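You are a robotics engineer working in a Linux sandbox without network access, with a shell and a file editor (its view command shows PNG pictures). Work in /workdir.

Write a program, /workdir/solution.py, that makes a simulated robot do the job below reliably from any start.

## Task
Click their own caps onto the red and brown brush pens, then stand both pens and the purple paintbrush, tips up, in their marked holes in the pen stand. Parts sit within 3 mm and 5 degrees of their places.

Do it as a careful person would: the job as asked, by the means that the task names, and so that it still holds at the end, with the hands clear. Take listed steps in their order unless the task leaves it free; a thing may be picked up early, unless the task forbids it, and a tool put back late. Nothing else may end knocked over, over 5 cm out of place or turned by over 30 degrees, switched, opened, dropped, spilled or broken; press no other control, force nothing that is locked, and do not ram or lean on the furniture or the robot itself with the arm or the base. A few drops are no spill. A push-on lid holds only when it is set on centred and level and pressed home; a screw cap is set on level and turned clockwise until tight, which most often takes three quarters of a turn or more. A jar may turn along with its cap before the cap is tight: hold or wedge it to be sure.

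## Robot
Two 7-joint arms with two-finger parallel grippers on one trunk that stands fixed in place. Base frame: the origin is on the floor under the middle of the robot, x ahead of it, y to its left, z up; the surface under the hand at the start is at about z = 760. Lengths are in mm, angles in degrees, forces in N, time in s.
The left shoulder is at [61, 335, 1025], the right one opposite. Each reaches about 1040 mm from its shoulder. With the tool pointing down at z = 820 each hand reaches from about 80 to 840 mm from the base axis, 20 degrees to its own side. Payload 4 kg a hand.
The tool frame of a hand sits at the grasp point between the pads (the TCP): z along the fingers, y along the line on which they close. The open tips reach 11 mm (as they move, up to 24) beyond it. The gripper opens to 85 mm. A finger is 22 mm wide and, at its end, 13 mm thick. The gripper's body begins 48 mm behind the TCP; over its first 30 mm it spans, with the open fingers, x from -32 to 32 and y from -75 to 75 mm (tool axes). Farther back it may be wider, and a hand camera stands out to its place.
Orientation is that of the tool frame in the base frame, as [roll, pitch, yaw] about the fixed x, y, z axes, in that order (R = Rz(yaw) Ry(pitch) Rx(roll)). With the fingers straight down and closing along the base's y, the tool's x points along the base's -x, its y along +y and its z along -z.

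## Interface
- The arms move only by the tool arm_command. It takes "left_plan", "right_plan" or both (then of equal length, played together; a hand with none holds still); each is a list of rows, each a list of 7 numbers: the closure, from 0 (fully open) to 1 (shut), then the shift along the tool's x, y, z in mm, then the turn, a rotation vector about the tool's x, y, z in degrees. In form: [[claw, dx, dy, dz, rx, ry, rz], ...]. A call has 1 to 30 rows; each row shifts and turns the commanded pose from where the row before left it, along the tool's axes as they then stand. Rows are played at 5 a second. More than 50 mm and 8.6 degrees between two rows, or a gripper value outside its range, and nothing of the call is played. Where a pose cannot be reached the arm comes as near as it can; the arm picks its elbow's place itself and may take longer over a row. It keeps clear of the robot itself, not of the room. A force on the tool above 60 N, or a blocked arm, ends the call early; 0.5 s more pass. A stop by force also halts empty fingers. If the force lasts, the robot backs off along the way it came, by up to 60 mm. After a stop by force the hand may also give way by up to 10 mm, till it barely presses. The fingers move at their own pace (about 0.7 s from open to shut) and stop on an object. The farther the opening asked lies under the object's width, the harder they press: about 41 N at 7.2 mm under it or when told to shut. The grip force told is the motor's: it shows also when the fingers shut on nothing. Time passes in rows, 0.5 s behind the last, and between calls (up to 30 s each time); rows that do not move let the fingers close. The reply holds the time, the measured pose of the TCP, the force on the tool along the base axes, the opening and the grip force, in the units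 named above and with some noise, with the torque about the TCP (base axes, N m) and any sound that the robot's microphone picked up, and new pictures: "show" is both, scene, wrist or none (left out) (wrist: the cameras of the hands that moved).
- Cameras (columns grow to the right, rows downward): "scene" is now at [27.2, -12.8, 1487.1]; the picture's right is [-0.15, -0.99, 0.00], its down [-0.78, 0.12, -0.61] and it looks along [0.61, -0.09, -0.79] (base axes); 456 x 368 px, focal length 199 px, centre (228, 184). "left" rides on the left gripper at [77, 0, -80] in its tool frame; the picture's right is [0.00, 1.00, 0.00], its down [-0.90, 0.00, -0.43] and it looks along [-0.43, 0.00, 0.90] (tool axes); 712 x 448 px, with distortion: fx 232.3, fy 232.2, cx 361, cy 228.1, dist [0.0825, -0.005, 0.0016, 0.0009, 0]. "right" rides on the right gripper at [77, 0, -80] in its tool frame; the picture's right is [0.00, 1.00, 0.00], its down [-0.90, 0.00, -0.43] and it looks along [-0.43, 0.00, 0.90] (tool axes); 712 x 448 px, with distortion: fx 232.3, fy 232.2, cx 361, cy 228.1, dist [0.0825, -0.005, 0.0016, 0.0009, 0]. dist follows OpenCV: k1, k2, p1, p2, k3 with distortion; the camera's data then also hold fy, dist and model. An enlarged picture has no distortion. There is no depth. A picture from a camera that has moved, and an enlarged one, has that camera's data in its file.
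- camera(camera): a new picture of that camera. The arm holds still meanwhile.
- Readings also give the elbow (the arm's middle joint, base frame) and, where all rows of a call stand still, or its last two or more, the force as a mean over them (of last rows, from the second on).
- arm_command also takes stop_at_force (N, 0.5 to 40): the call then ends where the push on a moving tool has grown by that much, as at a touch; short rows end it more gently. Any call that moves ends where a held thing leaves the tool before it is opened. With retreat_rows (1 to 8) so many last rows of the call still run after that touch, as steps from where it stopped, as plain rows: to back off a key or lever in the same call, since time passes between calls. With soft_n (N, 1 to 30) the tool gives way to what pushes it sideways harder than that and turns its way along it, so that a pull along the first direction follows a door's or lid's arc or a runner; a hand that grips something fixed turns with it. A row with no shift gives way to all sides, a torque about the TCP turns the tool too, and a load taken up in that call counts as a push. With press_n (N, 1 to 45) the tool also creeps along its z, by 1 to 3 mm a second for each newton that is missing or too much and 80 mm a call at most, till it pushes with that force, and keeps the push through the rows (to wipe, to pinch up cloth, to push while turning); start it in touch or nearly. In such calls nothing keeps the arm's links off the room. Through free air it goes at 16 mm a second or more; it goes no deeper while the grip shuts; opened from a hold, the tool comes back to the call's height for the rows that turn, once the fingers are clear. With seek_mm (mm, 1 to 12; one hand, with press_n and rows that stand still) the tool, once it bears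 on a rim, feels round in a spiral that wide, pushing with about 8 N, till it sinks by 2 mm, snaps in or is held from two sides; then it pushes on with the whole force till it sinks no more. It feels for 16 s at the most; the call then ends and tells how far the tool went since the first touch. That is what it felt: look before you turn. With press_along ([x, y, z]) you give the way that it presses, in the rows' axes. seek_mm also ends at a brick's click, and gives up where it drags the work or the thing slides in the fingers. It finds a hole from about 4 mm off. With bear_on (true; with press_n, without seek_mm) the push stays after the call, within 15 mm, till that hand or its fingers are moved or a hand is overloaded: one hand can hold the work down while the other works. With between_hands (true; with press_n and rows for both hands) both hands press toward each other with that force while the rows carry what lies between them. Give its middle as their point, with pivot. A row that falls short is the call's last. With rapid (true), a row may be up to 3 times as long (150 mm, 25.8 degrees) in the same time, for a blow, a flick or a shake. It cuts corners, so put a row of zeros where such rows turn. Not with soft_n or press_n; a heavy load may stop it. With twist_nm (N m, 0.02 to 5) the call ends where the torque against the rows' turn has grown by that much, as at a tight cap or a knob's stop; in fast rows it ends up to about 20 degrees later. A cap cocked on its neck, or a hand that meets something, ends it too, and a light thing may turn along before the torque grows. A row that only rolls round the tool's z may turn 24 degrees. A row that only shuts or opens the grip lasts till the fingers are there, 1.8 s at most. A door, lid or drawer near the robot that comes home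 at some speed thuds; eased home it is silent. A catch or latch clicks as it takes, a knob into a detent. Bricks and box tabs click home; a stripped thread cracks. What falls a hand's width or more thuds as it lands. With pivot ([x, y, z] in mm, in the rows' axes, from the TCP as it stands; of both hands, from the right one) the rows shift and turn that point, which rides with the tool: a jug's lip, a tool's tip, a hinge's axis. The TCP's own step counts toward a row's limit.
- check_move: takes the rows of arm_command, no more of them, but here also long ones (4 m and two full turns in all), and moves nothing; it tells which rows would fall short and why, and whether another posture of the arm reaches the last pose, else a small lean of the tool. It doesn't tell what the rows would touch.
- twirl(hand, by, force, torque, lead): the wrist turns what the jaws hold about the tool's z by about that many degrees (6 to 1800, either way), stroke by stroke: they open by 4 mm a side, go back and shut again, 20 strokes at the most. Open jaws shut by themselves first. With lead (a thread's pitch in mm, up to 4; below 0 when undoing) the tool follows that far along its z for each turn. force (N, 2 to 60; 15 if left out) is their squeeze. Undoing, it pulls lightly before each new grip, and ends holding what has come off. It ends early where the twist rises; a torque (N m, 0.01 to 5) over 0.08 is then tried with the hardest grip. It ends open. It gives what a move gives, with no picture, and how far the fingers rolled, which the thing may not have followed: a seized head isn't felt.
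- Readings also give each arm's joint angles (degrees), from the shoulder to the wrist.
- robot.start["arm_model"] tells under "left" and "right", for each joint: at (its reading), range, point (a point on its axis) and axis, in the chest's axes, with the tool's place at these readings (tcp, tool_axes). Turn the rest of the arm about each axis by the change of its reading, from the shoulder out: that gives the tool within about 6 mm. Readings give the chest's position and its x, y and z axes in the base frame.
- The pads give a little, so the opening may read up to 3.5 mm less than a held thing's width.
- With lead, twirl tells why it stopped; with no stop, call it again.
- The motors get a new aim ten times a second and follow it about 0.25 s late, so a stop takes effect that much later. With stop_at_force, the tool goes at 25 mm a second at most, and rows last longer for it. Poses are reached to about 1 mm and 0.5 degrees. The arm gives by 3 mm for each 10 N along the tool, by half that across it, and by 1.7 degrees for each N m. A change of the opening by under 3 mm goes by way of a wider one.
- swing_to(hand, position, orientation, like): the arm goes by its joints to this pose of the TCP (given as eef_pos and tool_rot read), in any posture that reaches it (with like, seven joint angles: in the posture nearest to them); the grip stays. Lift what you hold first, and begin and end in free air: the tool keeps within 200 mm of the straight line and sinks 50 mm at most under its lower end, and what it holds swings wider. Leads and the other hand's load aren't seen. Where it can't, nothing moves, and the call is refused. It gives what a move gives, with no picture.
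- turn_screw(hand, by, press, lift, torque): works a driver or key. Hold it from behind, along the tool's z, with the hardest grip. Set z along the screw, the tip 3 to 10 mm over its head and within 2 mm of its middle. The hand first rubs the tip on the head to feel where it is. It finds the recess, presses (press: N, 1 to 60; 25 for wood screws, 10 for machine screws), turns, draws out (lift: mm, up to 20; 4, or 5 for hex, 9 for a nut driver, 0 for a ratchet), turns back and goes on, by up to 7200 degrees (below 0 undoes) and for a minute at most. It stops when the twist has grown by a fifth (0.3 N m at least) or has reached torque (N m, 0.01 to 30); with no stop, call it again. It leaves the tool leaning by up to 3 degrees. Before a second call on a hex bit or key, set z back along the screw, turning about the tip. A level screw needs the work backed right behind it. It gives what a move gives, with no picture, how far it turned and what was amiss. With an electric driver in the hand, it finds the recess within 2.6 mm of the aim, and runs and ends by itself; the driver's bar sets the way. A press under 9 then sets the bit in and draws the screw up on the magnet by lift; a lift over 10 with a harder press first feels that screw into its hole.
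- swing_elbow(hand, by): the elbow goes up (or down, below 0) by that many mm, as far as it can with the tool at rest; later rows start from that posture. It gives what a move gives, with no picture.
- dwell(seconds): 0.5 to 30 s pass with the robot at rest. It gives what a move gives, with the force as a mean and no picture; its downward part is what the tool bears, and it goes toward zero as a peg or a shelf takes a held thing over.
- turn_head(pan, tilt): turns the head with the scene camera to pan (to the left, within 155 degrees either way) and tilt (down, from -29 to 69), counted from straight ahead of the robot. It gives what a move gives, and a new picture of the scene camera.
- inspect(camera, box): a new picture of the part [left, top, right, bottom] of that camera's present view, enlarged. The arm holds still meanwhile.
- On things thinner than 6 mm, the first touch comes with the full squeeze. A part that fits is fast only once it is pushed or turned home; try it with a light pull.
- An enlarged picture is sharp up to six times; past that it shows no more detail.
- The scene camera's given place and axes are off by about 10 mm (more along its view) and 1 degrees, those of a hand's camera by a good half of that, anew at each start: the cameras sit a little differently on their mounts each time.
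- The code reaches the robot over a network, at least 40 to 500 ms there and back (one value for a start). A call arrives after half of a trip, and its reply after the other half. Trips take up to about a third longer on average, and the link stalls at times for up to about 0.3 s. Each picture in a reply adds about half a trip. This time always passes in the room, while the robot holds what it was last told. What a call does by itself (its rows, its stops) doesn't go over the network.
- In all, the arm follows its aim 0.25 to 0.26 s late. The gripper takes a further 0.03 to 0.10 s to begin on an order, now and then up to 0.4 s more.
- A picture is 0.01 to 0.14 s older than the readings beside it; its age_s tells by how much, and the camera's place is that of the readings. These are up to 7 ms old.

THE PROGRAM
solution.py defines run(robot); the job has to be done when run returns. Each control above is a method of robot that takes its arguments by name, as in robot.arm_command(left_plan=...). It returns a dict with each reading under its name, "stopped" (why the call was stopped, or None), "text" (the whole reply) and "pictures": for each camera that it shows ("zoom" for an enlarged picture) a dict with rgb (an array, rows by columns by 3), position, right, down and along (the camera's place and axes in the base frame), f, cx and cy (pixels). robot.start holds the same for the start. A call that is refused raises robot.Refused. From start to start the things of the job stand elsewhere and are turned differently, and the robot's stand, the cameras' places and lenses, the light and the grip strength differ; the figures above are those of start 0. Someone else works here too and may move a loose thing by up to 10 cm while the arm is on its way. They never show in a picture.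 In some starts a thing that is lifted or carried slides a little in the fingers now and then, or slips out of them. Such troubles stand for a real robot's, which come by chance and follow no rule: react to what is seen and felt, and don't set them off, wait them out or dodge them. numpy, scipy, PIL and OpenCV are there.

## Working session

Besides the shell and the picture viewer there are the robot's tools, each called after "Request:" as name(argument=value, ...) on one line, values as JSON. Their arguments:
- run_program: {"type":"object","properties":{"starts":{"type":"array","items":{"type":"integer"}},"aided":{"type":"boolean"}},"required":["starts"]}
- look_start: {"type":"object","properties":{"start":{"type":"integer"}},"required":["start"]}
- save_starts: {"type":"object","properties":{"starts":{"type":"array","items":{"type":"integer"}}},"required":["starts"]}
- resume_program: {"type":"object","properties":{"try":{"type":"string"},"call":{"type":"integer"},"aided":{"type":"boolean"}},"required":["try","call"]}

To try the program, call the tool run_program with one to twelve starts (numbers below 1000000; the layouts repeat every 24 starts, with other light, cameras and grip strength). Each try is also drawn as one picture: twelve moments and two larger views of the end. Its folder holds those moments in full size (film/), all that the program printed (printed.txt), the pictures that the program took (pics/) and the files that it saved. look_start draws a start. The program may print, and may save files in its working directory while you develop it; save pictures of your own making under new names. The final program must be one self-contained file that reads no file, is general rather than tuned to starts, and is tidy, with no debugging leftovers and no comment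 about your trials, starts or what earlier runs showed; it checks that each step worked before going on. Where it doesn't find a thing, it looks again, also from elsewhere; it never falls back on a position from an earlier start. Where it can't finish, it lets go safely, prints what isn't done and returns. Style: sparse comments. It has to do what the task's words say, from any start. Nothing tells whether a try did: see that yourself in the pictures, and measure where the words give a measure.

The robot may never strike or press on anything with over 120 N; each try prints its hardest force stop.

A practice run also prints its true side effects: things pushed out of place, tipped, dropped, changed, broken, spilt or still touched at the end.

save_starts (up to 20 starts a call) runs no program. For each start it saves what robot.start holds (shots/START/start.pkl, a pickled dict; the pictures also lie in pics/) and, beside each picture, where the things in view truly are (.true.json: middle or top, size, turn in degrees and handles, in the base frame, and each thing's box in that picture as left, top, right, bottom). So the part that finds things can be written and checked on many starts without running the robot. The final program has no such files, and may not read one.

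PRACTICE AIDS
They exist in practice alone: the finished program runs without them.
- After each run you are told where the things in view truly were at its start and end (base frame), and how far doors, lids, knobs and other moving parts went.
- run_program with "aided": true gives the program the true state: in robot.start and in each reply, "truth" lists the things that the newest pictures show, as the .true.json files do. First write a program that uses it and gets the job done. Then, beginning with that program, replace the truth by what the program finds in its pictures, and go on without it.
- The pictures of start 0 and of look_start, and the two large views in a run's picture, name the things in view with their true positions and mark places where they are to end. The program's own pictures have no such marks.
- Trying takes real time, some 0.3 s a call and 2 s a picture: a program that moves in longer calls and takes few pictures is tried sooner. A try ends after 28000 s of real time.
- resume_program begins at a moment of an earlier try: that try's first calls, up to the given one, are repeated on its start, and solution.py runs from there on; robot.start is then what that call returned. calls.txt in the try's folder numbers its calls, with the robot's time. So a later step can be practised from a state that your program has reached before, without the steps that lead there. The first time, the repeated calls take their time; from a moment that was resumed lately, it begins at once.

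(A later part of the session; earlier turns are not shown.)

Request:
run_program(starts=[0], aided=true)

```text
start 0: the program ran to its end; ended at 13 s after 11 calls; force stops 0; side effects: none; picture: runs/004_start0/film.png
truly, at the start (base frame, mm): red brush pen middle [511.0, 88.0, 765.0], turned -156.0 degrees; brown brush pen middle [510.0, 58.0, 765.0], turned -156.0 degrees; round paintbrush middle [540.0, -147.0, 770.0], turned -70.0 degrees; red pen cap middle [696.0, 14.0, 766.0], turned 18.0 degrees; brown pen cap middle [675.0, 19.0, 767.0], turned 21.0 degrees; pen stand middle [400.0, -340.0, 781.0], turned -90.0 degrees; stained paper towel middle [613.0, 148.0, 764.0]; sketchbook cover middle [598.0, -269.0, 764.0], turned to -0.0 degrees (shut 180.0, open 0.0); black brush pen middle [586.0, 299.0, 766.0], turned -94.0 degrees; blue brush pen middle [580.0, 329.0, 766.0], turned -94.0 degrees; sketchbook middle [595.0, -57.0, 764.0], turned -89.0 degrees; black pen cap middle [637.0, 297.0, 767.0], turned -94.0 degrees; green brush pen middle [586.0, 357.0, 766.0], turned -91.0 degrees; blue pen cap middle [631.0, 328.0, 767.0], turned -94.0 degrees; set square middle [763.0, 158.0, 785.0], turned -87.0 degrees; yellow brush pen middle [580.0, 389.0, 766.0], turned -92.0 degrees
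truly, at the end (base frame, mm): red brush pen middle [511.0, 88.0, 765.0], turned -156.0 degrees; brown brush pen middle [510.0, 58.0, 765.0], turned -156.0 degrees; round paintbrush middle [540.0, -147.0, 770.0], turned -70.0 degrees; red pen cap middle [696.0, 14.0, 766.0], turned 18.0 degrees; brown pen cap middle [675.0, 19.0, 767.0], turned 21.0 degrees; pen stand middle [400.0, -340.0, 781.0], turned -90.0 degrees; mixing dish middle [540.0, -465.0, 765.0], turned -86.0 degrees; sketchbook cover middle [598.0, -269.0, 764.0], turned to -0.0 degrees (shut 180.0, open 0.0); black brush pen middle [586.0, 299.0, 766.0], turned -94.0 degrees; blue brush pen middle [580.0, 329.0, 766.0], turned -94.0 degrees; green brush pen middle [586.0, 357.0, 766.0], turned -91.0 degrees; yellow brush pen middle [580.0, 389.0, 766.0], turned -92.0 degrees; rinse jar middle [675.0, -435.0, 807.0], turned -90.0 degrees; black pen cap middle [637.0, 297.0, 767.0], turned -94.0 degrees; stained paper towel middle [613.0, 148.0, 764.0]; blue pen cap middle [631.0, 328.0, 767.0], turned -94.0 degrees
truly, parts that move: sketchbook cover turns from 180 (shut) to 0 (open) degrees: -0 at the start, -0 to -0 on the way, -0 at the end
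6, 8.2, 67.4, 160.2]
left_elbow: [175.2, 353.8, 1433.4]
right_eef_pos: [540.1, -147.3, 859.3]
right_tool_rot: [-180.0, -0.1, -180.0]
right_wrist_force: [0.4, 0.4, 0.5]
right_torque: [0.0, 0.01, 0.03]
right_finger_gap: 85.1
right_finger_force: 0.0
right_joint angles: [-5.4, 47.7, -47.1, 86.8, 37.6, 62.4, 129.7]
right_elbow: [365.6, -366.4, 1311.2]
right joints allow a turn about the tool's z of: [360.0, -60.0]
chest position: [-0.0, -0.2, 1024.8]
chest axes: [[1.0, 0.0, 0.0], [0.0, 1.0, 0.0], [0.0, 0.0, 1.0]]
head pan, tilt: [-8.8, 52.2]
t: 11.6
left_eef_pos: [449.0, 250.5, 998.7]
left_tool_rot: [-180.0, 0.0, -180.0]
left_wrist_force: [-0.4, 0.0, 0.5]
left_torque: [0.03, 0.0, -0.02]
left_finger_gap: 85.5
left_finger_force: 0.0
left_joint angles: [-9.2, 17.0, -26.8, 97.5, 8.2, 67.4, 160.2]
left_elbow: [181.6, 354.9, 1429.7]
right_eef_pos: [399.8, -340.2, 880.7]
right_tool_rot: [179.8, 0.3, -180.0]
right_wrist_force: [-0.7, 1.1, -0.7]
right_torque: [-0.01, 0.01, -0.01]
right_finger_gap: 85.1
right_finger_force: 0.0
right_joint angles: [-43.9, 29.5, -57.4, 119.1, 33.4, 48.7, 146.9]
right_elbow: [203.2, -478.2, 1394.2]
right joints allow a turn about the tool's z of: [360.0, -70.0]
chest position: [-0.0, -0.2, 1024.8]
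chest axes: [[1.0, 0.0, 0.0], [0.0, 1.0, 0.0], [0.0, 0.0, 1.0]]
head pan, tilt: [-8.8, 52.2]
1.99 times; it has an f, cx and cy of its own {'position': array([ 322.4, -340.3,  959.5]), 'right': array([1.0e-04, 1.0e+00, 2.7e-03]), 'down': array([ 0.9015, -0.0012,  0.4329]), 'along': array([ 0.4329,  0.0024, -0.9015]), 'f': 462.0, 'cx': 358.2, 'cy': 249.5, 'age_s': 0.092} (449, 712, 3)
dict_keys(['stopped', 'text', '1.99 times; it has an f, cx and cy of its own', 'truth', 'pictures'])
t: 12.7
left_eef_pos: [448.9, 250.3, 998.8]
left_tool_rot: [-180.0, 0.0, -180.0]
left_wrist_force: [0.8, 0.4, 0.7]
left_torque: [0.03, -0.01, 0.01]
left_finger_gap: 85.5
left_finger_force: 0.1
left_joint angles: [-9.2, 17.0, -26.8, 97.6, 8.2, 67.4, 160.2]
left_elbow: [181.6, 354.9, 1429.7]
right_eef_pos: [399.6, -339.9, 879.2]
right_tool_rot: [-179.7, 0.0, 180.0]
right_wrist_force: [1.3, 0.2, 0.3]
right_torque: [0.04, 0.03, 0.02]
right_finger_gap: 15.4
right_finger_force: 1.7
right_joint angles: [-43.0, 29.7, -56.8, 119.0, 33.8, 49.0, 146.2]
right_elbow: [203.7, -475.5, 1392.4]
right joints allow a turn about the tool's z of: [360.0, -70.0]
chest position: [-0.0, -0.2, 1024.8]
chest axes: [[1.0, 0.0, 0.0], [0.0, 1.0, 0.0], [0.0, 0.0, 1.0]]
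head pan, tilt: [-8.8, 52.2]
```

```bash
cd /workdir; ls runs/004_start0 runs/004_start0/pics; cat runs/004_start0/calls.txt; head -c 3000 runs/004_start0/printed.txt
```

```text
runs/004_start0:
calls.txt
film
film.png
pics
printed.txt
solution.py

runs/004_start0/pics:
000_left.json
000_left.png
000_right.json
000_right.png
000_scene.json
000_scene.png
001_left.json
001_left.png
002_zoom.json
002_zoom.png
003_left.json
003_left.png
004_zoom.json
004_zoom.png
005_left.json
005_left.png
007_right.json
007_right.png
008_zoom.json
008_zoom.png
009_right.json
009_right.png
010_zoom.json
010_zoom.png
011_right.json
011_right.png
013_zoom.json
013_zoom.png
1 2.0 s arm_command
2 2.2 s inspect
3 4.1 s arm_command
4 4.3 s inspect
5 7.3 s arm_command
6 9.4 s arm_command
7 9.6 s inspect
8 11.6 s arm_command
9 11.8 s inspect
10 12.7 s arm_command
11 12.9 s inspect
[{'name': 'red brush pen', 'centre': [511.0, 88.0, 765.0], 'size': [11.0, 11.0, 131.0], 'yaw': -156.0, 'tilt': 90, 'foot_top_z': [759.0, 772.0]}, {'name': 'brown brush pen', 'centre': [510.0, 58.0, 765.0], 'size': [11.0, 11.0, 131.0], 'yaw': -156.0, 'tilt': 90, 'foot_top_z': [759.0, 772.0]}, {'name': 'round paintbrush', 'centre': [540.0, -147.0, 770.0], 'size': [8.0, 8.0, 187.0], 'yaw': -70.0, 'tilt': 85, 'foot_top_z': [758.0, 782.0]}, {'name': 'red pen cap', 'centre': [696.0, 14.0, 766.0], 'size': [15.0, 13.0, 46.0], 'yaw': 18.0, 'tilt': 90, 'foot_top_z': [758.0, 775.0]}, {'name': 'brown pen cap', 'centre': [675.0, 19.0, 767.0], 'size': [15.0, 13.0, 46.0], 'yaw': 21.0, 'tilt': 90, 'foot_top_z': [757.0, 777.0]}, {'name': 'pen stand', 'centre': [400.0, -340.0, 781.0], 'size': [132.0, 56.0, 42.0], 'yaw': -90.0, 'tilt': 0, 'foot_top_z': [760.0, 802.0]}, {'name': 'stained paper towel', 'centre': [613.0, 148.0, 764.0], 'corners':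 [[712.0, 108.0, 763.0], [631.0, 232.0, 764.0], [509.0, 179.0, 763.0], [661.0, 77.0, 765.0]], 'top_z': 775.0}, {'name': 'sketchbook cover', 'centre': [598.0, -269.0, 764.0], 'handles': [[598.0, -371.0, 764.0]], 'moves': 'turns', 'axis': [-1.0, -0.01, 0.0], 'pivot': [596.0, -163.0, 768.0], 'now': -0.0, 'shut_open': [180.0, 0.0]}, {'name': 'black brush pen', 'centre': [586.0, 299.0, 766.0], 'size': [11.0, 11.0, 131.0], 'yaw': -94.0, 'tilt': 89, 'foot_top_z': [758.0, 773.0]}, {'name': 'blue brush pen', 'centre': [580.0, 329.0, 766.0], 'size': [11.0, 11.0, 131.0], 'yaw': -94.0, 'tilt': 89, 'foot_top_z': [758.0, 773.0]}, {'name': 'sketchbook', 'centre': [595.0, -57.0, 764.0], 'size': [210.0, 92.0, 8.0], 'yaw': -89.0, 'tilt': 0, 'foot_top_z': [760.0, 767.0]}, {'name': 'black pen cap', 'centre': [637.0, 297.0, 767.0], 'size': [15.0, 13.0, 46.0], 'yaw': -94.0, 'tilt': 89, 'foot_top_z': [758.0, 776.0]}, {'name': 'green brush pen', 'centre': [586.0, 357.0, 766.0], 'size': [11.0, 11.0, 131.0], 'yaw': -91.0, 'tilt': 89, 'foot_top_z': [758.0, 773.0]}, {'name': 'blue pen cap', 'centre': [631.0, 328.0, 767.0], 'size': [15.0, 13.0, 46.0], 'yaw': -94.0, 'tilt': 89, 'foot_top_z': [758.0, 776.0]}, {'name': 'set square', 'centre': [763.0, 158.0, 785.0], 'size': [108.0, 186.0, 2.0], 'yaw': -87.0, 'tilt': 0, 'foot_top_z': [783.0, 786.0]}, {'name': 'yellow brush pen', 'centre': [580.0, 389.0, 766.0], 'size': [11.0, 11.0, 131.0], 'yaw': -92.0, 'tilt': 89, 'foot_top_z': [758.0, 773.0]}]
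t: 2.0
left_eef_pos: [520.0, 74.9, 849.9]
left_tool_rot: [-180.0, -0.1, -180.0]
left_wrist_force: [-0.8, -0.2, 0.7]
left_torque: [0.01, -0.01, 0.01]
left_finger_gap: 85.5
left_finger_force: 0.0
left_joint angles: [15.7, 42.8, -22.7, 85.2, 18.5, 55.8, 136.6]
left_elbow: [333.4, 259.8, 1335.0]
right_eef_pos: [413.7, -200.6, 1090.5]
right_tool_rot: [179.9, 0.1, -180.0]
right_wrist_force: [0.9, 0.0, -0.3]
right_torque: [0.01, 0.0, -0.01]
right_finger_gap: 85.1
right_finger_force: 0.0
right_joint angles: [-27.3, 18.2, -64.3, 87.2, 16.5, 84.8, 142.7]
right_elbow: [169.8, -39
```

View /workdir/runs/004_start0/film.png

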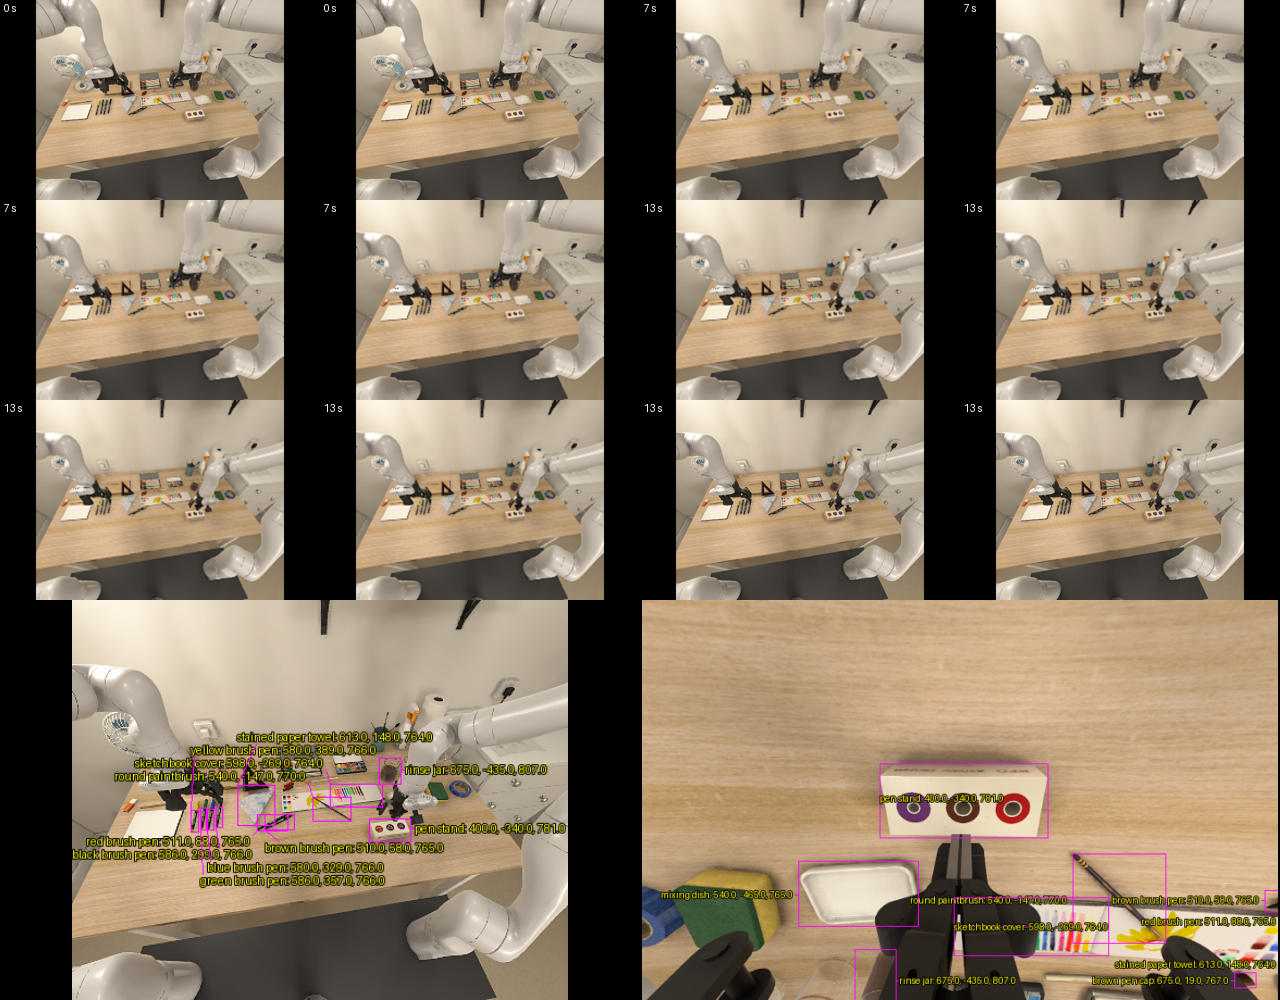

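View /workdir/runs/004_start0/pics/001_left.png

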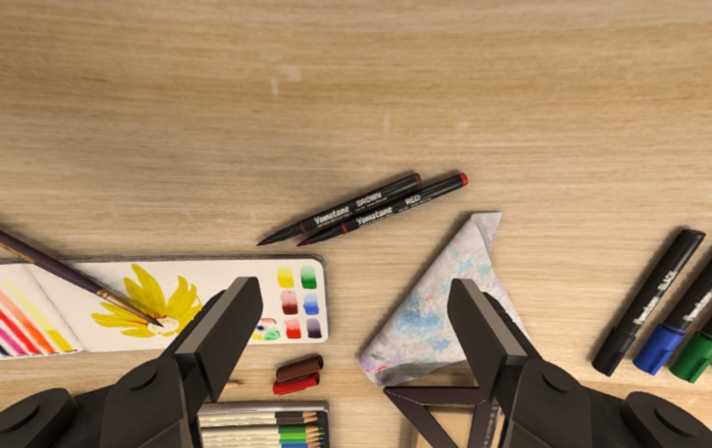

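View /workdir/runs/004_start0/pics/002_zoom.png

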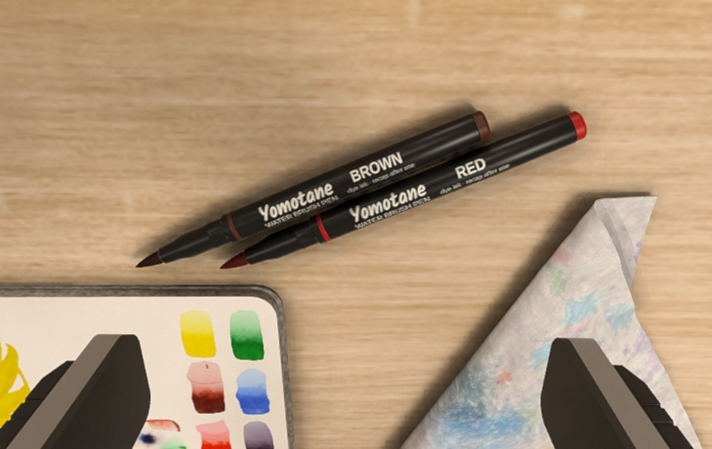

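View /workdir/runs/004_start0/pics/004_zoom.png

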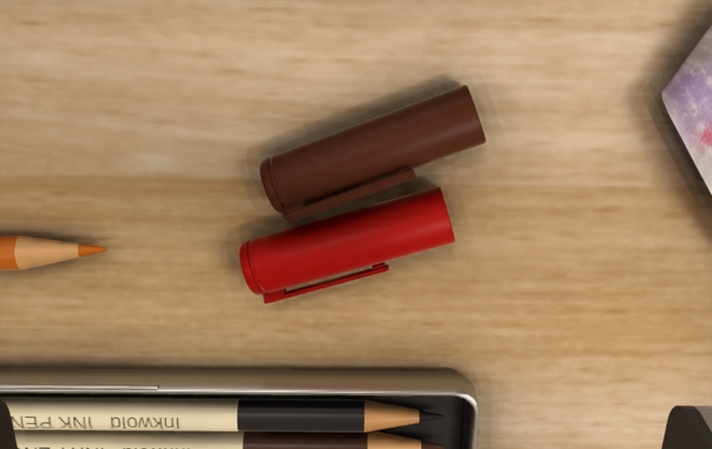

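View /workdir/runs/004_start0/pics/008_zoom.png

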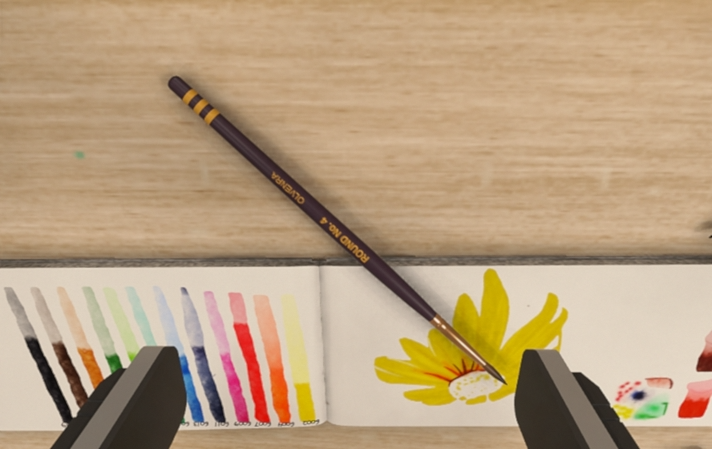

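View /workdir/runs/004_start0/pics/010_zoom.png

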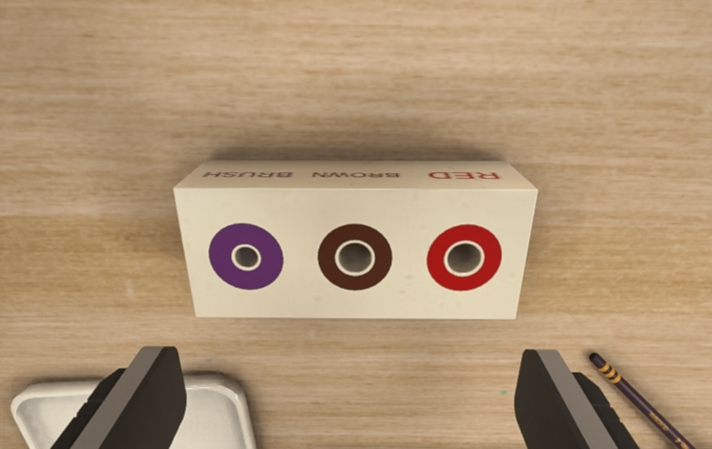

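```bash
cd /workdir; cat > cams.py <<'E'
import json,pickle,numpy as np,cv2
from scipy.spatial.transform import Rotation as Rot
np.set_printoptions(precision=3,suppress=True,linewidth=200)
ims=[]
for s in range(24):
    d=pickle.load(open(f'shots/{s}/start.pkl','rb'))
    for h in ['left','right']:
        p=d['pictures'][h]; R=Rot.from_euler('xyz',d[h+'_tool_rot'],degrees=True).as_matrix()
        print(s,h,R.T@(p['position']-d[h+'_eef_pos']),R.T@p['along'],R.T@p['right'],p['f'],p.get('fy'),p['cx'],p['cy'],p.get('dist'),p.get('model'),p['rgb'].shape)
    p=d['pictures']['scene']; print('   scene',p['position'],p['f'],p['rgb'].shape,p.get('dist'))
    ims.append(cv2.resize(d['pictures']['left']['rgb'],(400,252),interpolation=cv2.INTER_AREA))
M=np.vstack([np.hstack(ims[i*4:i*4+4]) for i in range(6)])
cv2.imwrite('m.png',M[...,::-1])
E
python3 cams.py
```

```text
0 left [ 76.6   0.8 -79.5] [-0.432  0.001  0.902] [ 0.001  1.    -0.001] 232.3 232.2 361.0 228.1 [ 0.083 -0.005  0.002  0.001  0.   ] radial (448, 712, 3)
0 right [ 77.261  -0.261 -79.436] [-0.43   0.     0.903] [ 0.  1. -0.] 232.3 232.2 361.0 228.1 [ 0.083 -0.005  0.002  0.001  0.   ] radial (448, 712, 3)
   scene [  27.2  -12.8 1487.1] 198.9 (368, 456, 3) None
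1 left [ 77.    0.4 -79.8] [-0.43   0.001  0.903] [-0.     1.    -0.001] 232.3 232.2 361.0 228.1 [ 0.083 -0.005  0.002  0.001  0.   ] radial (448, 712, 3)
1 right [ 77.1  -0.1 -79.6] [-0.43   0.001  0.903] [-0.     1.    -0.001] 232.3 232.2 361.0 228.1 [ 0.083 -0.005  0.002  0.001  0.   ] radial (448, 712, 3)
   scene [  40.1    2.7 1505.5] 219.8 (368, 456, 3) None
2 left [ 77.5  -0.7 -79.6] [-0.429 -0.001  0.903] [-0.001  1.     0.001] 232.3 232.2 361.0 228.1 [ 0.083 -0.005  0.002  0.001  0.   ] radial (448, 712, 3)
2 right [ 76.9   0.3 -79.5] [-0.43  -0.002  0.903] [-0.002  1.     0.001] 232.3 232.2 361.0 228.1 [ 0.083 -0.005  0.002  0.001  0.   ] radial (448, 712, 3)
   scene [  27.9  -10.5 1487.6] 174.1 (368, 456, 3) None
3 left [ 76.5   0.9 -79.6] [-0.431  0.001  0.902] [-0.001  1.    -0.001] 232.3 232.2 361.0 228.1 [ 0.083 -0.005  0.002  0.001  0.   ] radial (448, 712, 3)
3 right [ 77.2  -0.2 -79.4] [-0.431  0.001  0.902] [-0.     1.    -0.001] 232.3 232.2 361.0 228.1 [ 0.083 -0.005  0.002  0.001  0.   ] radial (448, 712, 3)
   scene [  27.2   -0.2 1485.9] 225.5 (368, 456, 3) None
4 left [ 77.761   0.439 -79.735] [-0.43  -0.001  0.903] [-0.002  1.     0.001] 232.3 232.2 361.0 228.1 [ 0.083 -0.005  0.002  0.001  0.   ] radial (448, 712, 3)
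4 right [ 76.7  -0.4 -79.4] [-0.43  -0.001  0.903] [-0.002  1.     0.   ] 232.3 232.2 361.0 228.1 [ 0.083 -0.005  0.002  0.001  0.   ] radial (448, 712, 3)
   scene [  26.4    6.4 1485.2] 193.2 (368, 456, 3) None
5 left [ 76.4  -0.1 -80. ] [-0.431  0.     0.902] [0.001 1.    0.   ] 232.3 232.2 361.0 228.1 [ 0.083 -0.005  0.002  0.001  0.   ] radial (448, 712, 3)
5 right [ 77.2   0.1 -79.1] [-0.431  0.001  0.902] [0.002 1.    0.   ] 232.3 232.2 361.0 228.1 [ 0.083 -0.005  0.002  0.001  0.   ] radial (448, 712, 3)
   scene [  36.     1.7 1498.2] 211.7 (368, 456, 3) None
6 left [ 76.6   0.8 -80. ] [-0.43   0.     0.903] [0.001 1.    0.   ] 232.3 232.2 361.0 228.1 [ 0.083 -0.005  0.002  0.001  0.   ] radial (448, 712, 3)
6 right [ 78.2  -0.4 -78.8] [-0.43  -0.     0.903] [0.001 1.    0.   ] 232.3 232.2 361.0 228.1 [ 0.083 -0.005  0.002  0.001  0.   ] radial (448, 712, 3)
   scene [  27.8    5.2 1486.8] 206.5 (368, 456, 3) None
7 left [ 76.6  -0.6 -79.9] [-0.43  -0.001  0.903] [0.001 1.    0.002] 232.3 232.2 361.0 228.1 [ 0.083 -0.005  0.002  0.001  0.   ] radial (448, 712, 3)
7 right [ 76.901   0.266 -79.7  ] [-0.43   0.     0.903] [0.002 1.    0.001] 232.3 232.2 361.0 228.1 [ 0.083 -0.005  0.002  0.001  0.   ] radial (448, 712, 3)
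   scene [  36.1   -8.5 1499. ] 215.2 (368, 456, 3) None
8 left [ 77.      0.739 -79.499] [-0.43  -0.002  0.903] [-0.002  1.     0.001] 232.3 232.2 361.0 228.1 [ 0.083 -0.005  0.002  0.001  0.   ] radial (448, 712, 3)
8 right [ 76.599  -0.295 -79.201] [-0.429 -0.001  0.903] [-0.     1.     0.001] 232.3 232.2 361.0 228.1 [ 0.083 -0.005  0.002  0.001  0.   ] radial (448, 712, 3)
   scene [  24.1   19.2 1484.9] 201.6 (368, 456, 3) None
9 left [ 76.861  -0.9   -79.534] [-0.43  -0.001  0.903] [0.002 1.    0.002] 232.3 232.2 361.0 228.1 [ 0.083 -0.005  0.002  0.001  0.   ] radial (448, 712, 3)
9 right [ 76.7   0.4 -79. ] [-0.431 -0.001  0.902] [0.001 1.    0.002] 232.3 232.2 361.0 228.1 [ 0.083 -0.005  0.002  0.001  0.   ] radial (448, 712, 3)
   scene [  16.6    1.1 1474.9] 212.6 (368, 456, 3) None
10 left [ 76.5   0.  -79.7] [-0.43   0.001  0.903] [-0.     1.    -0.001] 232.3 232.2 361.0 228.1 [ 0.083 -0.005  0.002  0.001  0.   ] radial (448, 712, 3)
10 right [ 77.3   0.4 -79.8] [-0.43   0.001  0.903] [-0.     1.    -0.001] 232.3 232.2 361.0 228.1 [ 0.083 -0.005  0.002  0.001  0.   ] radial (448, 712, 3)
   scene [  19.7    1.6 1477.7] 207.4 (368, 456, 3) None
11 left [ 77.3  -0.7 -79.6] [-0.43   0.     0.903] [-0.  1. -0.] 232.3 232.2 361.0 228.1 [ 0.083 -0.005  0.002  0.001  0.   ] radial (448, 712, 3)
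11 right [ 76.7   0.3 -79.3] [-0.43   0.     0.903] [ 0.  1. -0.] 232.3 232.2 361.0 228.1 [ 0.083 -0.005  0.002  0.001  0.   ] radial (448, 712, 3)
   scene [  27.8   -2.3 1486.5] 192.3 (368, 456, 3) None
12 left [ 77.061  -0.739 -79.733] [-0.43   0.001  0.903] [ 0.001  1.    -0.   ] 232.3 232.2 361.0 228.1 [ 0.083 -0.005  0.002  0.001  0.   ] radial (448, 712, 3)
12 right [ 76.6   0.1 -79.6] [-0.431  0.     0.902] [0. 1. 0.] 232.3 232.2 361.0 228.1 [ 0.083 -0.005  0.002  0.001  0.   ] radial (448, 712, 3)
   scene [  28.3   -6.2 1487.5] 196.7 (368, 456, 3) None
13 left [ 77.9  -0.4 -79.4] [-0.429  0.     0.903] [ 0.  1. -0.] 232.3 232.2 361.0 228.1 [ 0.083 -0.005  0.002  0.001  0.   ] radial (448, 712, 3)
13 right [ 76.263   0.5   -78.433] [-0.428  0.     0.904] [-0.  1. -0.] 232.3 232.2 361.0 228.1 [ 0.083 -0.005  0.002  0.001  0.   ] radial (448, 712, 3)
   scene [  24.1  -19.8 1485.1] 201.0 (368, 456, 3) None
14 left [ 76.8  -0.6 -79.6] [-0.431  0.     0.902] [-0.  1. -0.] 232.3 232.2 361.0 228.1 [ 0.083 -0.005  0.002  0.001  0.   ] radial (448, 712, 3)
14 right [ 77.2   0.4 -79.6] [-0.43   0.     0.903] [-0.  1. -0.] 232.3 232.2 361.0 228.1 [ 0.083 -0.005  0.002  0.001  0.   ] radial (448, 712, 3)
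   scene [  25.5   19.3 1486.5] 217.5 (368, 456, 3) None
15 left [ 77.661   0.1   -79.636] [-0.43  -0.     0.903] [0.002 1.    0.001] 232.3 232.2 361.0 228.1 [ 0.083 -0.005  0.002  0.001  0.   ] radial (448, 712, 3)
15 right [ 76.3   0.1 -79.7] [-0.43   0.     0.903] [0.001 1.    0.   ] 232.3 232.2 361.0 228.1 [ 0.083 -0.005  0.002  0.001  0.   ] radial (448, 712, 3)
   scene [  28.9    3.3 1488. ] 183.4 (368, 456, 3) None
16 left [ 77.2   0.6 -79.6] [-0.431 -0.     0.902] [-0.  1.  0.] 232.3 232.2 361.0 228.1 [ 0.083 -0.005  0.002  0.001  0.   ] radial (448, 712, 3)
16 right [ 76.7    -0.334 -79.6  ] [-0.431  0.001  0.902] [ 0.001  1.    -0.   ] 232.3 232.2 361.0 228.1 [ 0.083 -0.005  0.002  0.001  0.   ] radial (448, 712, 3)
   scene [  41.6   -4.5 1508.8] 199.8 (368, 456, 3) None
17 left [ 77.2  -0.5 -79.5] [-0.431  0.001  0.902] [-0.     1.    -0.001] 232.3 232.2 361.0 228.1 [ 0.083 -0.005  0.002  0.001  0.   ] radial (448, 712, 3)
17 right [ 76.5   0.5 -79.5] [-0.431  0.001  0.902] [-0.     1.    -0.001] 232.3 232.2 361.0 228.1 [ 0.083 -0.005  0.002  0.001  0.   ] radial (448, 712, 3)
   scene [  27.6   -6.7 1486.7] 180.5 (368, 456, 3) None
18 left [ 76.6  -0.6 -79.5] [-0.429 -0.     0.903] [-0.001  1.    -0.   ] 232.3 232.2 361.0 228.1 [ 0.083 -0.005  0.002  0.001  0.   ] radial (448, 712, 3)
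18 right [ 77.3     0.065 -79.2  ] [-0.429  0.001  0.903] [ 0.001  1.    -0.001] 232.3 232.2 361.0 228.1 [ 0.083 -0.005  0.002  0.001  0.   ] radial (448, 712, 3)
   scene [  28.5   -5.4 1487.7] 180.1 (368, 456, 3) None
19 left [ 76.   -0.  -79.7] [-0.431 -0.     0.902] [-0.001  1.    -0.   ] 232.3 232.2 361.0 228.1 [ 0.083 -0.005  0.002  0.001  0.   ] radial (448, 712, 3)
19 right [ 77.2   0.2 -79.4] [-0.431 -0.     0.902] [-0.  1.  0.] 232.3 232.2 361.0 228.1 [ 0.083 -0.005  0.002  0.001  0.   ] radial (448, 712, 3)
   scene [  27.3  -12.1 1487.1] 180.1 (368, 456, 3) None
20 left [ 76.5   0.6 -79.9] [-0.431  0.001  0.902] [ 0.001  1.    -0.001] 232.3 232.2 361.0 228.1 [ 0.083 -0.005  0.002  0.001  0.   ] radial (448, 712, 3)
20 right [ 77.1  -0.3 -79.8] [-0.431  0.     0.902] [ 0.001  1.    -0.   ] 232.3 232.2 361.0 228.1 [ 0.083 -0.005  0.002  0.001  0.   ] radial (448, 712, 3)
   scene [  28.6   -2.7 1487.7] 174.1 (368, 456, 3) None
21 left [ 77.1  -0.4 -79.6] [-0.431  0.002  0.903] [-0.     1.    -0.002] 232.3 232.2 361.0 228.1 [ 0.083 -0.005  0.002  0.001  0.   ] radial (448, 712, 3)
21 right [ 76.9   0.2 -79.8] [-0.431  0.002  0.902] [-0.001  1.    -0.003] 232.3 232.2 361.0 228.1 [ 0.083 -0.005  0.002  0.001  0.   ] radial (448, 712, 3)
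   scene [  24.1  -18.7 1484.7] 205.0 (368, 456, 3) None
22 left [ 76.5   0.4 -79.5] [-0.431 -0.001  0.902] [-0.001  1.     0.001] 232.3 232.2 361.0 228.1 [ 0.083 -0.005  0.002  0.001  0.   ] radial (448, 712, 3)
22 right [ 78.     -0.136 -79.   ] [-0.431 -0.     0.902] [0.    1.    0.001] 232.3 232.2 361.0 228.1 [ 0.083 -0.005  0.002  0.001  0.   ] radial (448, 712, 3)
   scene [  30.2   -9.5 1490.3] 223.5 (368, 456, 3) None
23 left [ 76.7  -0.6 -79.5] [-0.429 -0.     0.903] [-0.001  1.     0.   ] 232.3 232.2 361.0 228.1 [ 0.083 -0.005  0.002  0.001  0.   ] radial (448, 712, 3)
23 right [ 77.    0.3 -79.4] [-0.429 -0.     0.903] [-0.001  1.     0.   ] 232.3 232.2 361.0 228.1 [ 0.083 -0.005  0.002  0.001  0.   ] radial (448, 712, 3)
   scene [  11.   -18.7 1472.2] 231.4 (368, 456, 3) None
```

View /workdir/m.png

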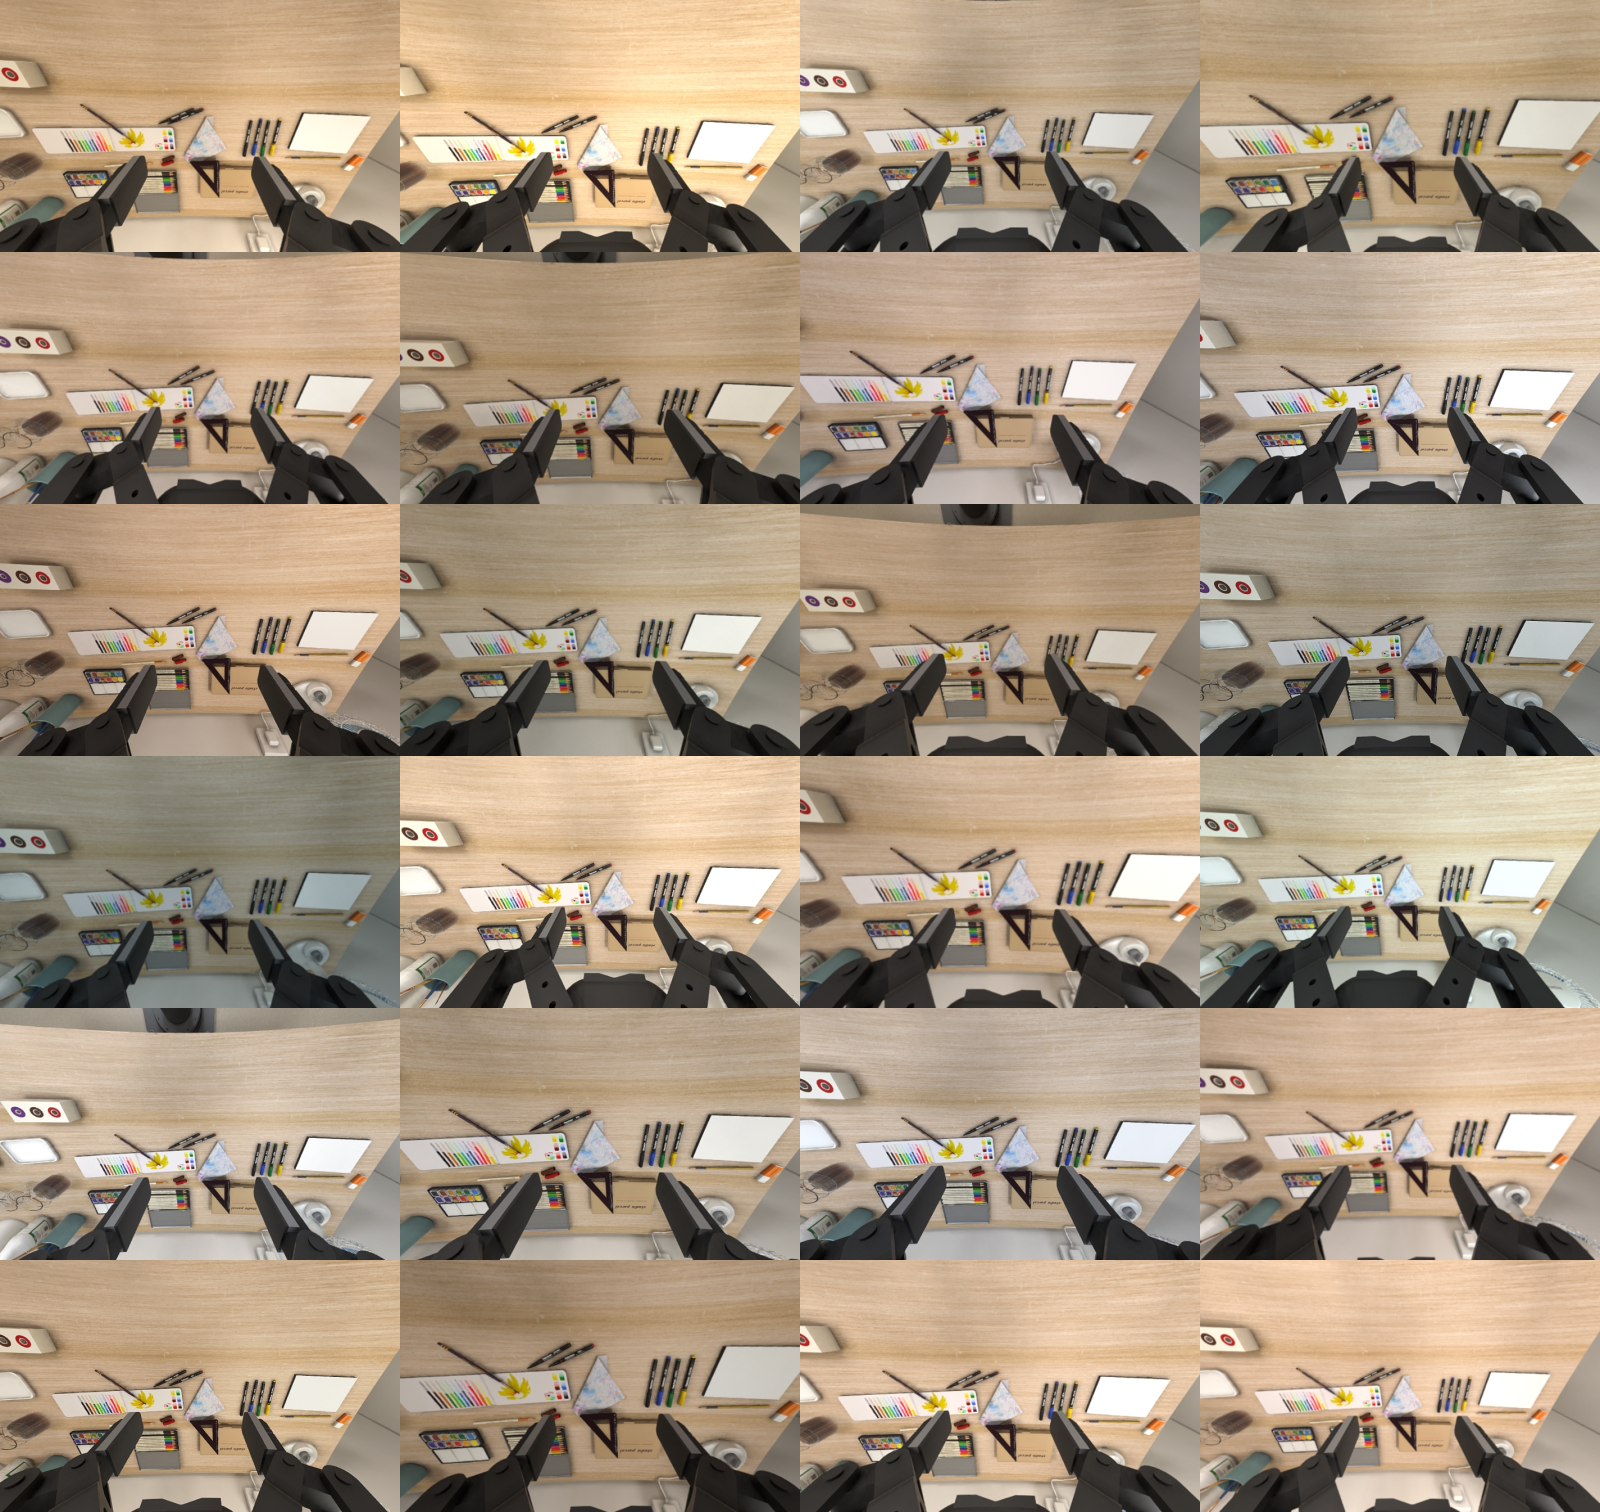

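```bash
cd /workdir; mkdir -p dev; cat > dev/xlib.py <<'E'
import numpy as np, pickle, os
from scipy.spatial.transform import Rotation as Rot
np.set_printoptions(precision=2,suppress=True,linewidth=200)
def pose(r,h):
    return np.array(r[h+'_eef_pos'],float), Rot.from_euler('xyz',r[h+'_tool_rot'],degrees=True).as_matrix()
def rv(v): return Rot.from_rotvec(np.radians(v)).as_matrix()
def down(yaw,pitch=0,roll=0):
    return rv([0,0,yaw])@np.diag([1.,-1,-1])@rv([0,pitch,0])@rv([roll,0,0])
def rows(p0,R0,p1,R1,c,step=40):
    v=Rot.from_matrix(R0.T@R1).as_rotvec()
    n=int(max(1,np.ceil(np.linalg.norm(p1-p0)/step),np.ceil(np.degrees(np.linalg.norm(v))/8)))
    out=[];R=R0
    for i in range(n):
        out.append([c,*(R.T@(p1-p0)/n),*np.degrees(v/n)]); R=R@Rot.from_rotvec(v/n).as_matrix()
    return [[float(x) for x in r] for r in out]
class X:
    def __init__(s,robot):
        s.robot=robot; s.r=robot.start; s.cmd={h:pose(s.r,h) for h in ['left','right']}; s.c={'left':0,'right':0}; s.log=[]
    def go(s,h,p=None,R=None,c=None,hold=2,step=40,**kw):
        p0,R0=s.cmd[h]
        p=p0 if p is None else np.array(p,float); R=R0 if R is None else R
        if c is not None: s.c[h]=c
        rs=rows(p0,R0,p,R,s.c[h],step)+[[s.c[h],0,0,0,0,0,0]]*hold
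        s.r=s.robot.arm_command(**{h+'_plan':rs},**kw)
        s.cmd[h]=(p,R)
        pm,Rm=pose(s.r,h)
        if s.r['stopped']: s.cmd[h]=(pm,Rm); print(s.r['text'])
        print(h,'t',s.r['t'],pm,'err',pm-p,np.degrees(Rot.from_matrix(Rm@R.T).as_rotvec()),'F',s.r[h+'_wrist_force'],'gap',s.r[h+'_finger_gap'],s.r[h+'_finger_force'],s.r[h+'_joint angles'],s.r['stopped'])
        return s.r
    def keep(s,tag,r=None):
        s.log.append((tag,dict(r or s.r)))
    def zoom(s,h,box,tag):
        z=dict(s.robot.inspect(camera=h,box=box)); z['reading']={k:v for k,v in s.r.items() if k!='pictures'}; z['box']=box; s.log.append((tag,z)); return z
    def save(s): pickle.dump(s.log,open('log.pkl','wb'))
E
cat > dev/x2.py <<'E'
def run(robot):
    x=X(robot); print(os.getcwd(), os.path.exists('/workdir/dev/xlib.py'))
    T={t['name']:t for t in robot.start['truth']}
    c=np.array(T['round paintbrush']['centre']); c[2]=760
    for h,o in (('left','right'),('right','left')):
        sg=1 if h=='left' else -1
        x.go(o,[400,-sg*330,1050])
        for yaw,pit,rol,d in [(180,0,0,180),(180,20,0,140),(180,-20,0,160),(180,0,25,170),(180,0,-25,170),(135,0,0,120),(90,0,0,180),(90,15,0,120),(45,0,0,160),(0,0,0,170),(0,-20,0,120),(90,0,0,200),(180,0,0,200)]:
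            R=down(yaw,pit,rol)
            x.go(h,c+[-30,sg*40,0]-R[:,2]*d,R,show='wrist'); x.keep('cal_'+h)
        r=robot.dwell(seconds=2); print(r['text'])
        r=robot.camera(camera=h); print(r['text'], r.keys())
    x.go('right',[350,-100,900],down(180))
    for cl in [0,.2,.4,.6,.7,.75,.8,.85,.9,1,.8,.7,.4,0]:
        x.go('right',c=cl,hold=1,show='wrist'); x.keep('fing')
    print(robot.check_move(left_plan=[[0,-900,0,0,0,0,0]])['text'])
    r=robot.check_move(left_plan=[[0,0,0,0,0,0,90],[0,0,0,0,0,0,90],[0,0,0,0,0,0,90]]); print(r)
    r=robot.check_move(left_plan=[[0,0,0,0,0,0,-45],[0,0,0,0,0,0,-45],[0,0,0,0,0,0,-45]]); print(r)
    x.save()
E
cat dev/xlib.py dev/x2.py > solution.py
```

```text
(no output)
```

Request:
run_program(starts=[3], aided=true)

```text
start 3: the program ran to its end; ended at 92 s after 50 calls; force stops 0; side effects: none; picture: runs/005_start3/film.png
truly, at the start (base frame, mm): red brush pen middle [511.0, 137.0, 765.0], turned -156.0 degrees; brown brush pen middle [512.0, 84.0, 765.0], turned -153.0 degrees; round paintbrush middle [545.0, -67.0, 770.0], turned -69.0 degrees; red pen cap middle [696.0, 64.0, 766.0], turned 17.0 degrees; brown pen cap middle [677.0, 54.0, 767.0], turned 25.0 degrees; stained paper towel middle [613.0, 198.0, 764.0]; black brush pen middle [587.0, 349.0, 766.0], turned -94.0 degrees; blue brush pen middle [581.0, 379.0, 766.0], turned -94.0 degrees; black pen cap middle [637.0, 347.0, 767.0], turned -94.0 degrees; green brush pen middle [587.0, 407.0, 766.0], turned -91.0 degrees; pen stand middle [400.0, -290.0, 781.0], turned -90.0 degrees; blue pen cap middle [631.0, 378.0, 767.0], turned -94.0 degrees; set square middle [763.0, 207.0, 785.0], turned -87.0 degrees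; yellow brush pen middle [581.0, 439.0, 766.0], turned -92.0 degrees; sketchbook middle [599.0, 22.0, 764.0], turned -89.0 degrees; green pen cap middle [637.0, 408.0, 767.0], turned -91.0 degrees
truly, at the end (base frame, mm): red brush pen middle [511.0, 137.0, 765.0], turned -156.0 degrees; brown brush pen middle [512.0, 84.0, 765.0], turned -153.0 degrees; round paintbrush middle [545.0, -67.0, 770.0], turned -69.0 degrees; red pen cap middle [696.0, 64.0, 766.0], turned 17.0 degrees; brown pen cap middle [677.0, 54.0, 767.0], turned 25.0 degrees; pen stand middle [400.0, -290.0, 781.0], turned -90.0 degrees; sketchbook cover middle [603.0, -189.0, 764.0], turned to -0.0 degrees (shut 180.0, open 0.0); sketchbook middle [599.0, 22.0, 764.0], turned -89.0 degrees; mixing dish middle [540.0, -415.0, 765.0], turned -86.0 degrees; ochre ink pencil middle [703.0, -77.0, 764.0], turned 3.0 degrees; sky paint cake middle [746.0, -180.0, 769.0], turned -89.0 degrees; emerald paint cake middle [746.0, -202.0, 769.0], turned -91.0 degrees; rinse jar middle [675.0, -385.0, 807.0], turned -90.0 degrees; green paint cake middle [746.0, -224.0, 769.0], turned -88.0 degrees; ochre paint cake middle [746.0, -246.0, 769.0], turned -90.0 degrees; black ink pencil middle [740.0, -1.0, 768.0], turned 0.0 degrees
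truly, parts that move: sketchbook cover turns from 180 (shut) to 0 (open) degrees: -0 at the start, -0 to -0 on the way, -0 at the end
se from here; it does with the tool turned by [3.0, -15.0, 0.0] degrees about the base axes)', 'truth': [{'name': 'red brush pen', 'centre': [511.0, 137.0, 765.0], 'size': [11.0, 11.0, 131.0], 'yaw': -156.0, 'tilt': 90, 'foot_top_z': [759.0, 772.0]}, {'name': 'brown brush pen', 'centre': [512.0, 84.0, 765.0], 'size': [11.0, 11.0, 131.0], 'yaw': -153.0, 'tilt': 90, 'foot_top_z': [759.0, 772.0]}, {'name': 'round paintbrush', 'centre': [545.0, -67.0, 770.0], 'size': [8.0, 8.0, 187.0], 'yaw': -69.0, 'tilt': 85, 'foot_top_z': [758.0, 782.0]}, {'name': 'red pen cap', 'centre': [696.0, 64.0, 766.0], 'size': [15.0, 13.0, 46.0], 'yaw': 17.0, 'tilt': 90, 'foot_top_z': [758.0, 775.0]}, {'name': 'brown pen cap', 'centre': [677.0, 54.0, 767.0], 'size': [15.0, 13.0, 46.0], 'yaw': 25.0, 'tilt': 90, 'foot_top_z': [757.0, 777.0]}, {'name': 'pen stand', 'centre': [400.0, -290.0, 781.0], 'size': [132.0, 56.0, 42.0], 'yaw': -90.0, 'tilt': 0, 'foot_top_z': [760.0, 802.0]}, {'name': 'sketchbook cover', 'centre': [603.0, -189.0, 764.0], 'handles': [[604.0, -291.0, 764.0]], 'moves': 'turns', 'axis': [-1.0, -0.02, 0.0], 'pivot': [600.0, -83.0, 768.0], 'now': -0.0, 'shut_open': [180.0, 0.0]}, {'name': 'sketchbook', 'centre': [599.0, 22.0, 764.0], 'size': [210.0, 92.0, 8.0], 'yaw': -89.0, 'tilt': 0, 'foot_top_z': [760.0, 767.0]}, {'name': 'mixing dish', 'centre': [540.0, -415.0, 765.0], 'size': [130.0, 90.0, 11.0], 'yaw': -86.0, 'tilt': 0, 'foot_top_z': [760.0, 771.0]}, {'name': 'ochre ink pencil', 'centre': [703.0, -77.0, 764.0], 'size': [8.0, 8.0, 175.0], 'yaw': 3.0, 'tilt': 90, 'foot_top_z': [759.0, 768.0]}, {'name': 'sky paint cake', 'centre': [746.0, -180.0,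 769.0], 'size': [18.0, 24.0, 10.0], 'yaw': -89.0, 'tilt': 0, 'foot_top_z': [764.0, 774.0]}, {'name': 'emerald paint cake', 'centre': [746.0, -202.0, 769.0], 'size': [18.0, 24.0, 10.0], 'yaw': -91.0, 'tilt': 0, 'foot_top_z': [764.0, 774.0]}, {'name': 'rinse jar', 'centre': [675.0, -385.0, 807.0], 'size': [72.0, 71.0, 95.0], 'yaw': -90.0, 'tilt': 0, 'foot_top_z': [760.0, 855.0]}, {'name': 'green paint cake', 'centre': [746.0, -224.0, 769.0], 'size': [18.0, 24.0, 10.0], 'yaw': -88.0, 'tilt': 0, 'foot_top_z': [764.0, 774.0]}, {'name': 'ochre paint cake', 'centre': [746.0, -246.0, 769.0], 'size': [18.0, 24.0, 10.0], 'yaw': -90.0, 'tilt': 0, 'foot_top_z': [764.0, 774.0]}, {'name': 'black ink pencil', 'centre': [740.0, -1.0, 768.0], 'size': [8.0, 8.0, 175.0], 'yaw': 0.0, 'tilt': 90, 'foot_top_z': [763.0, 772.0]}], 'pictures': {}}
```

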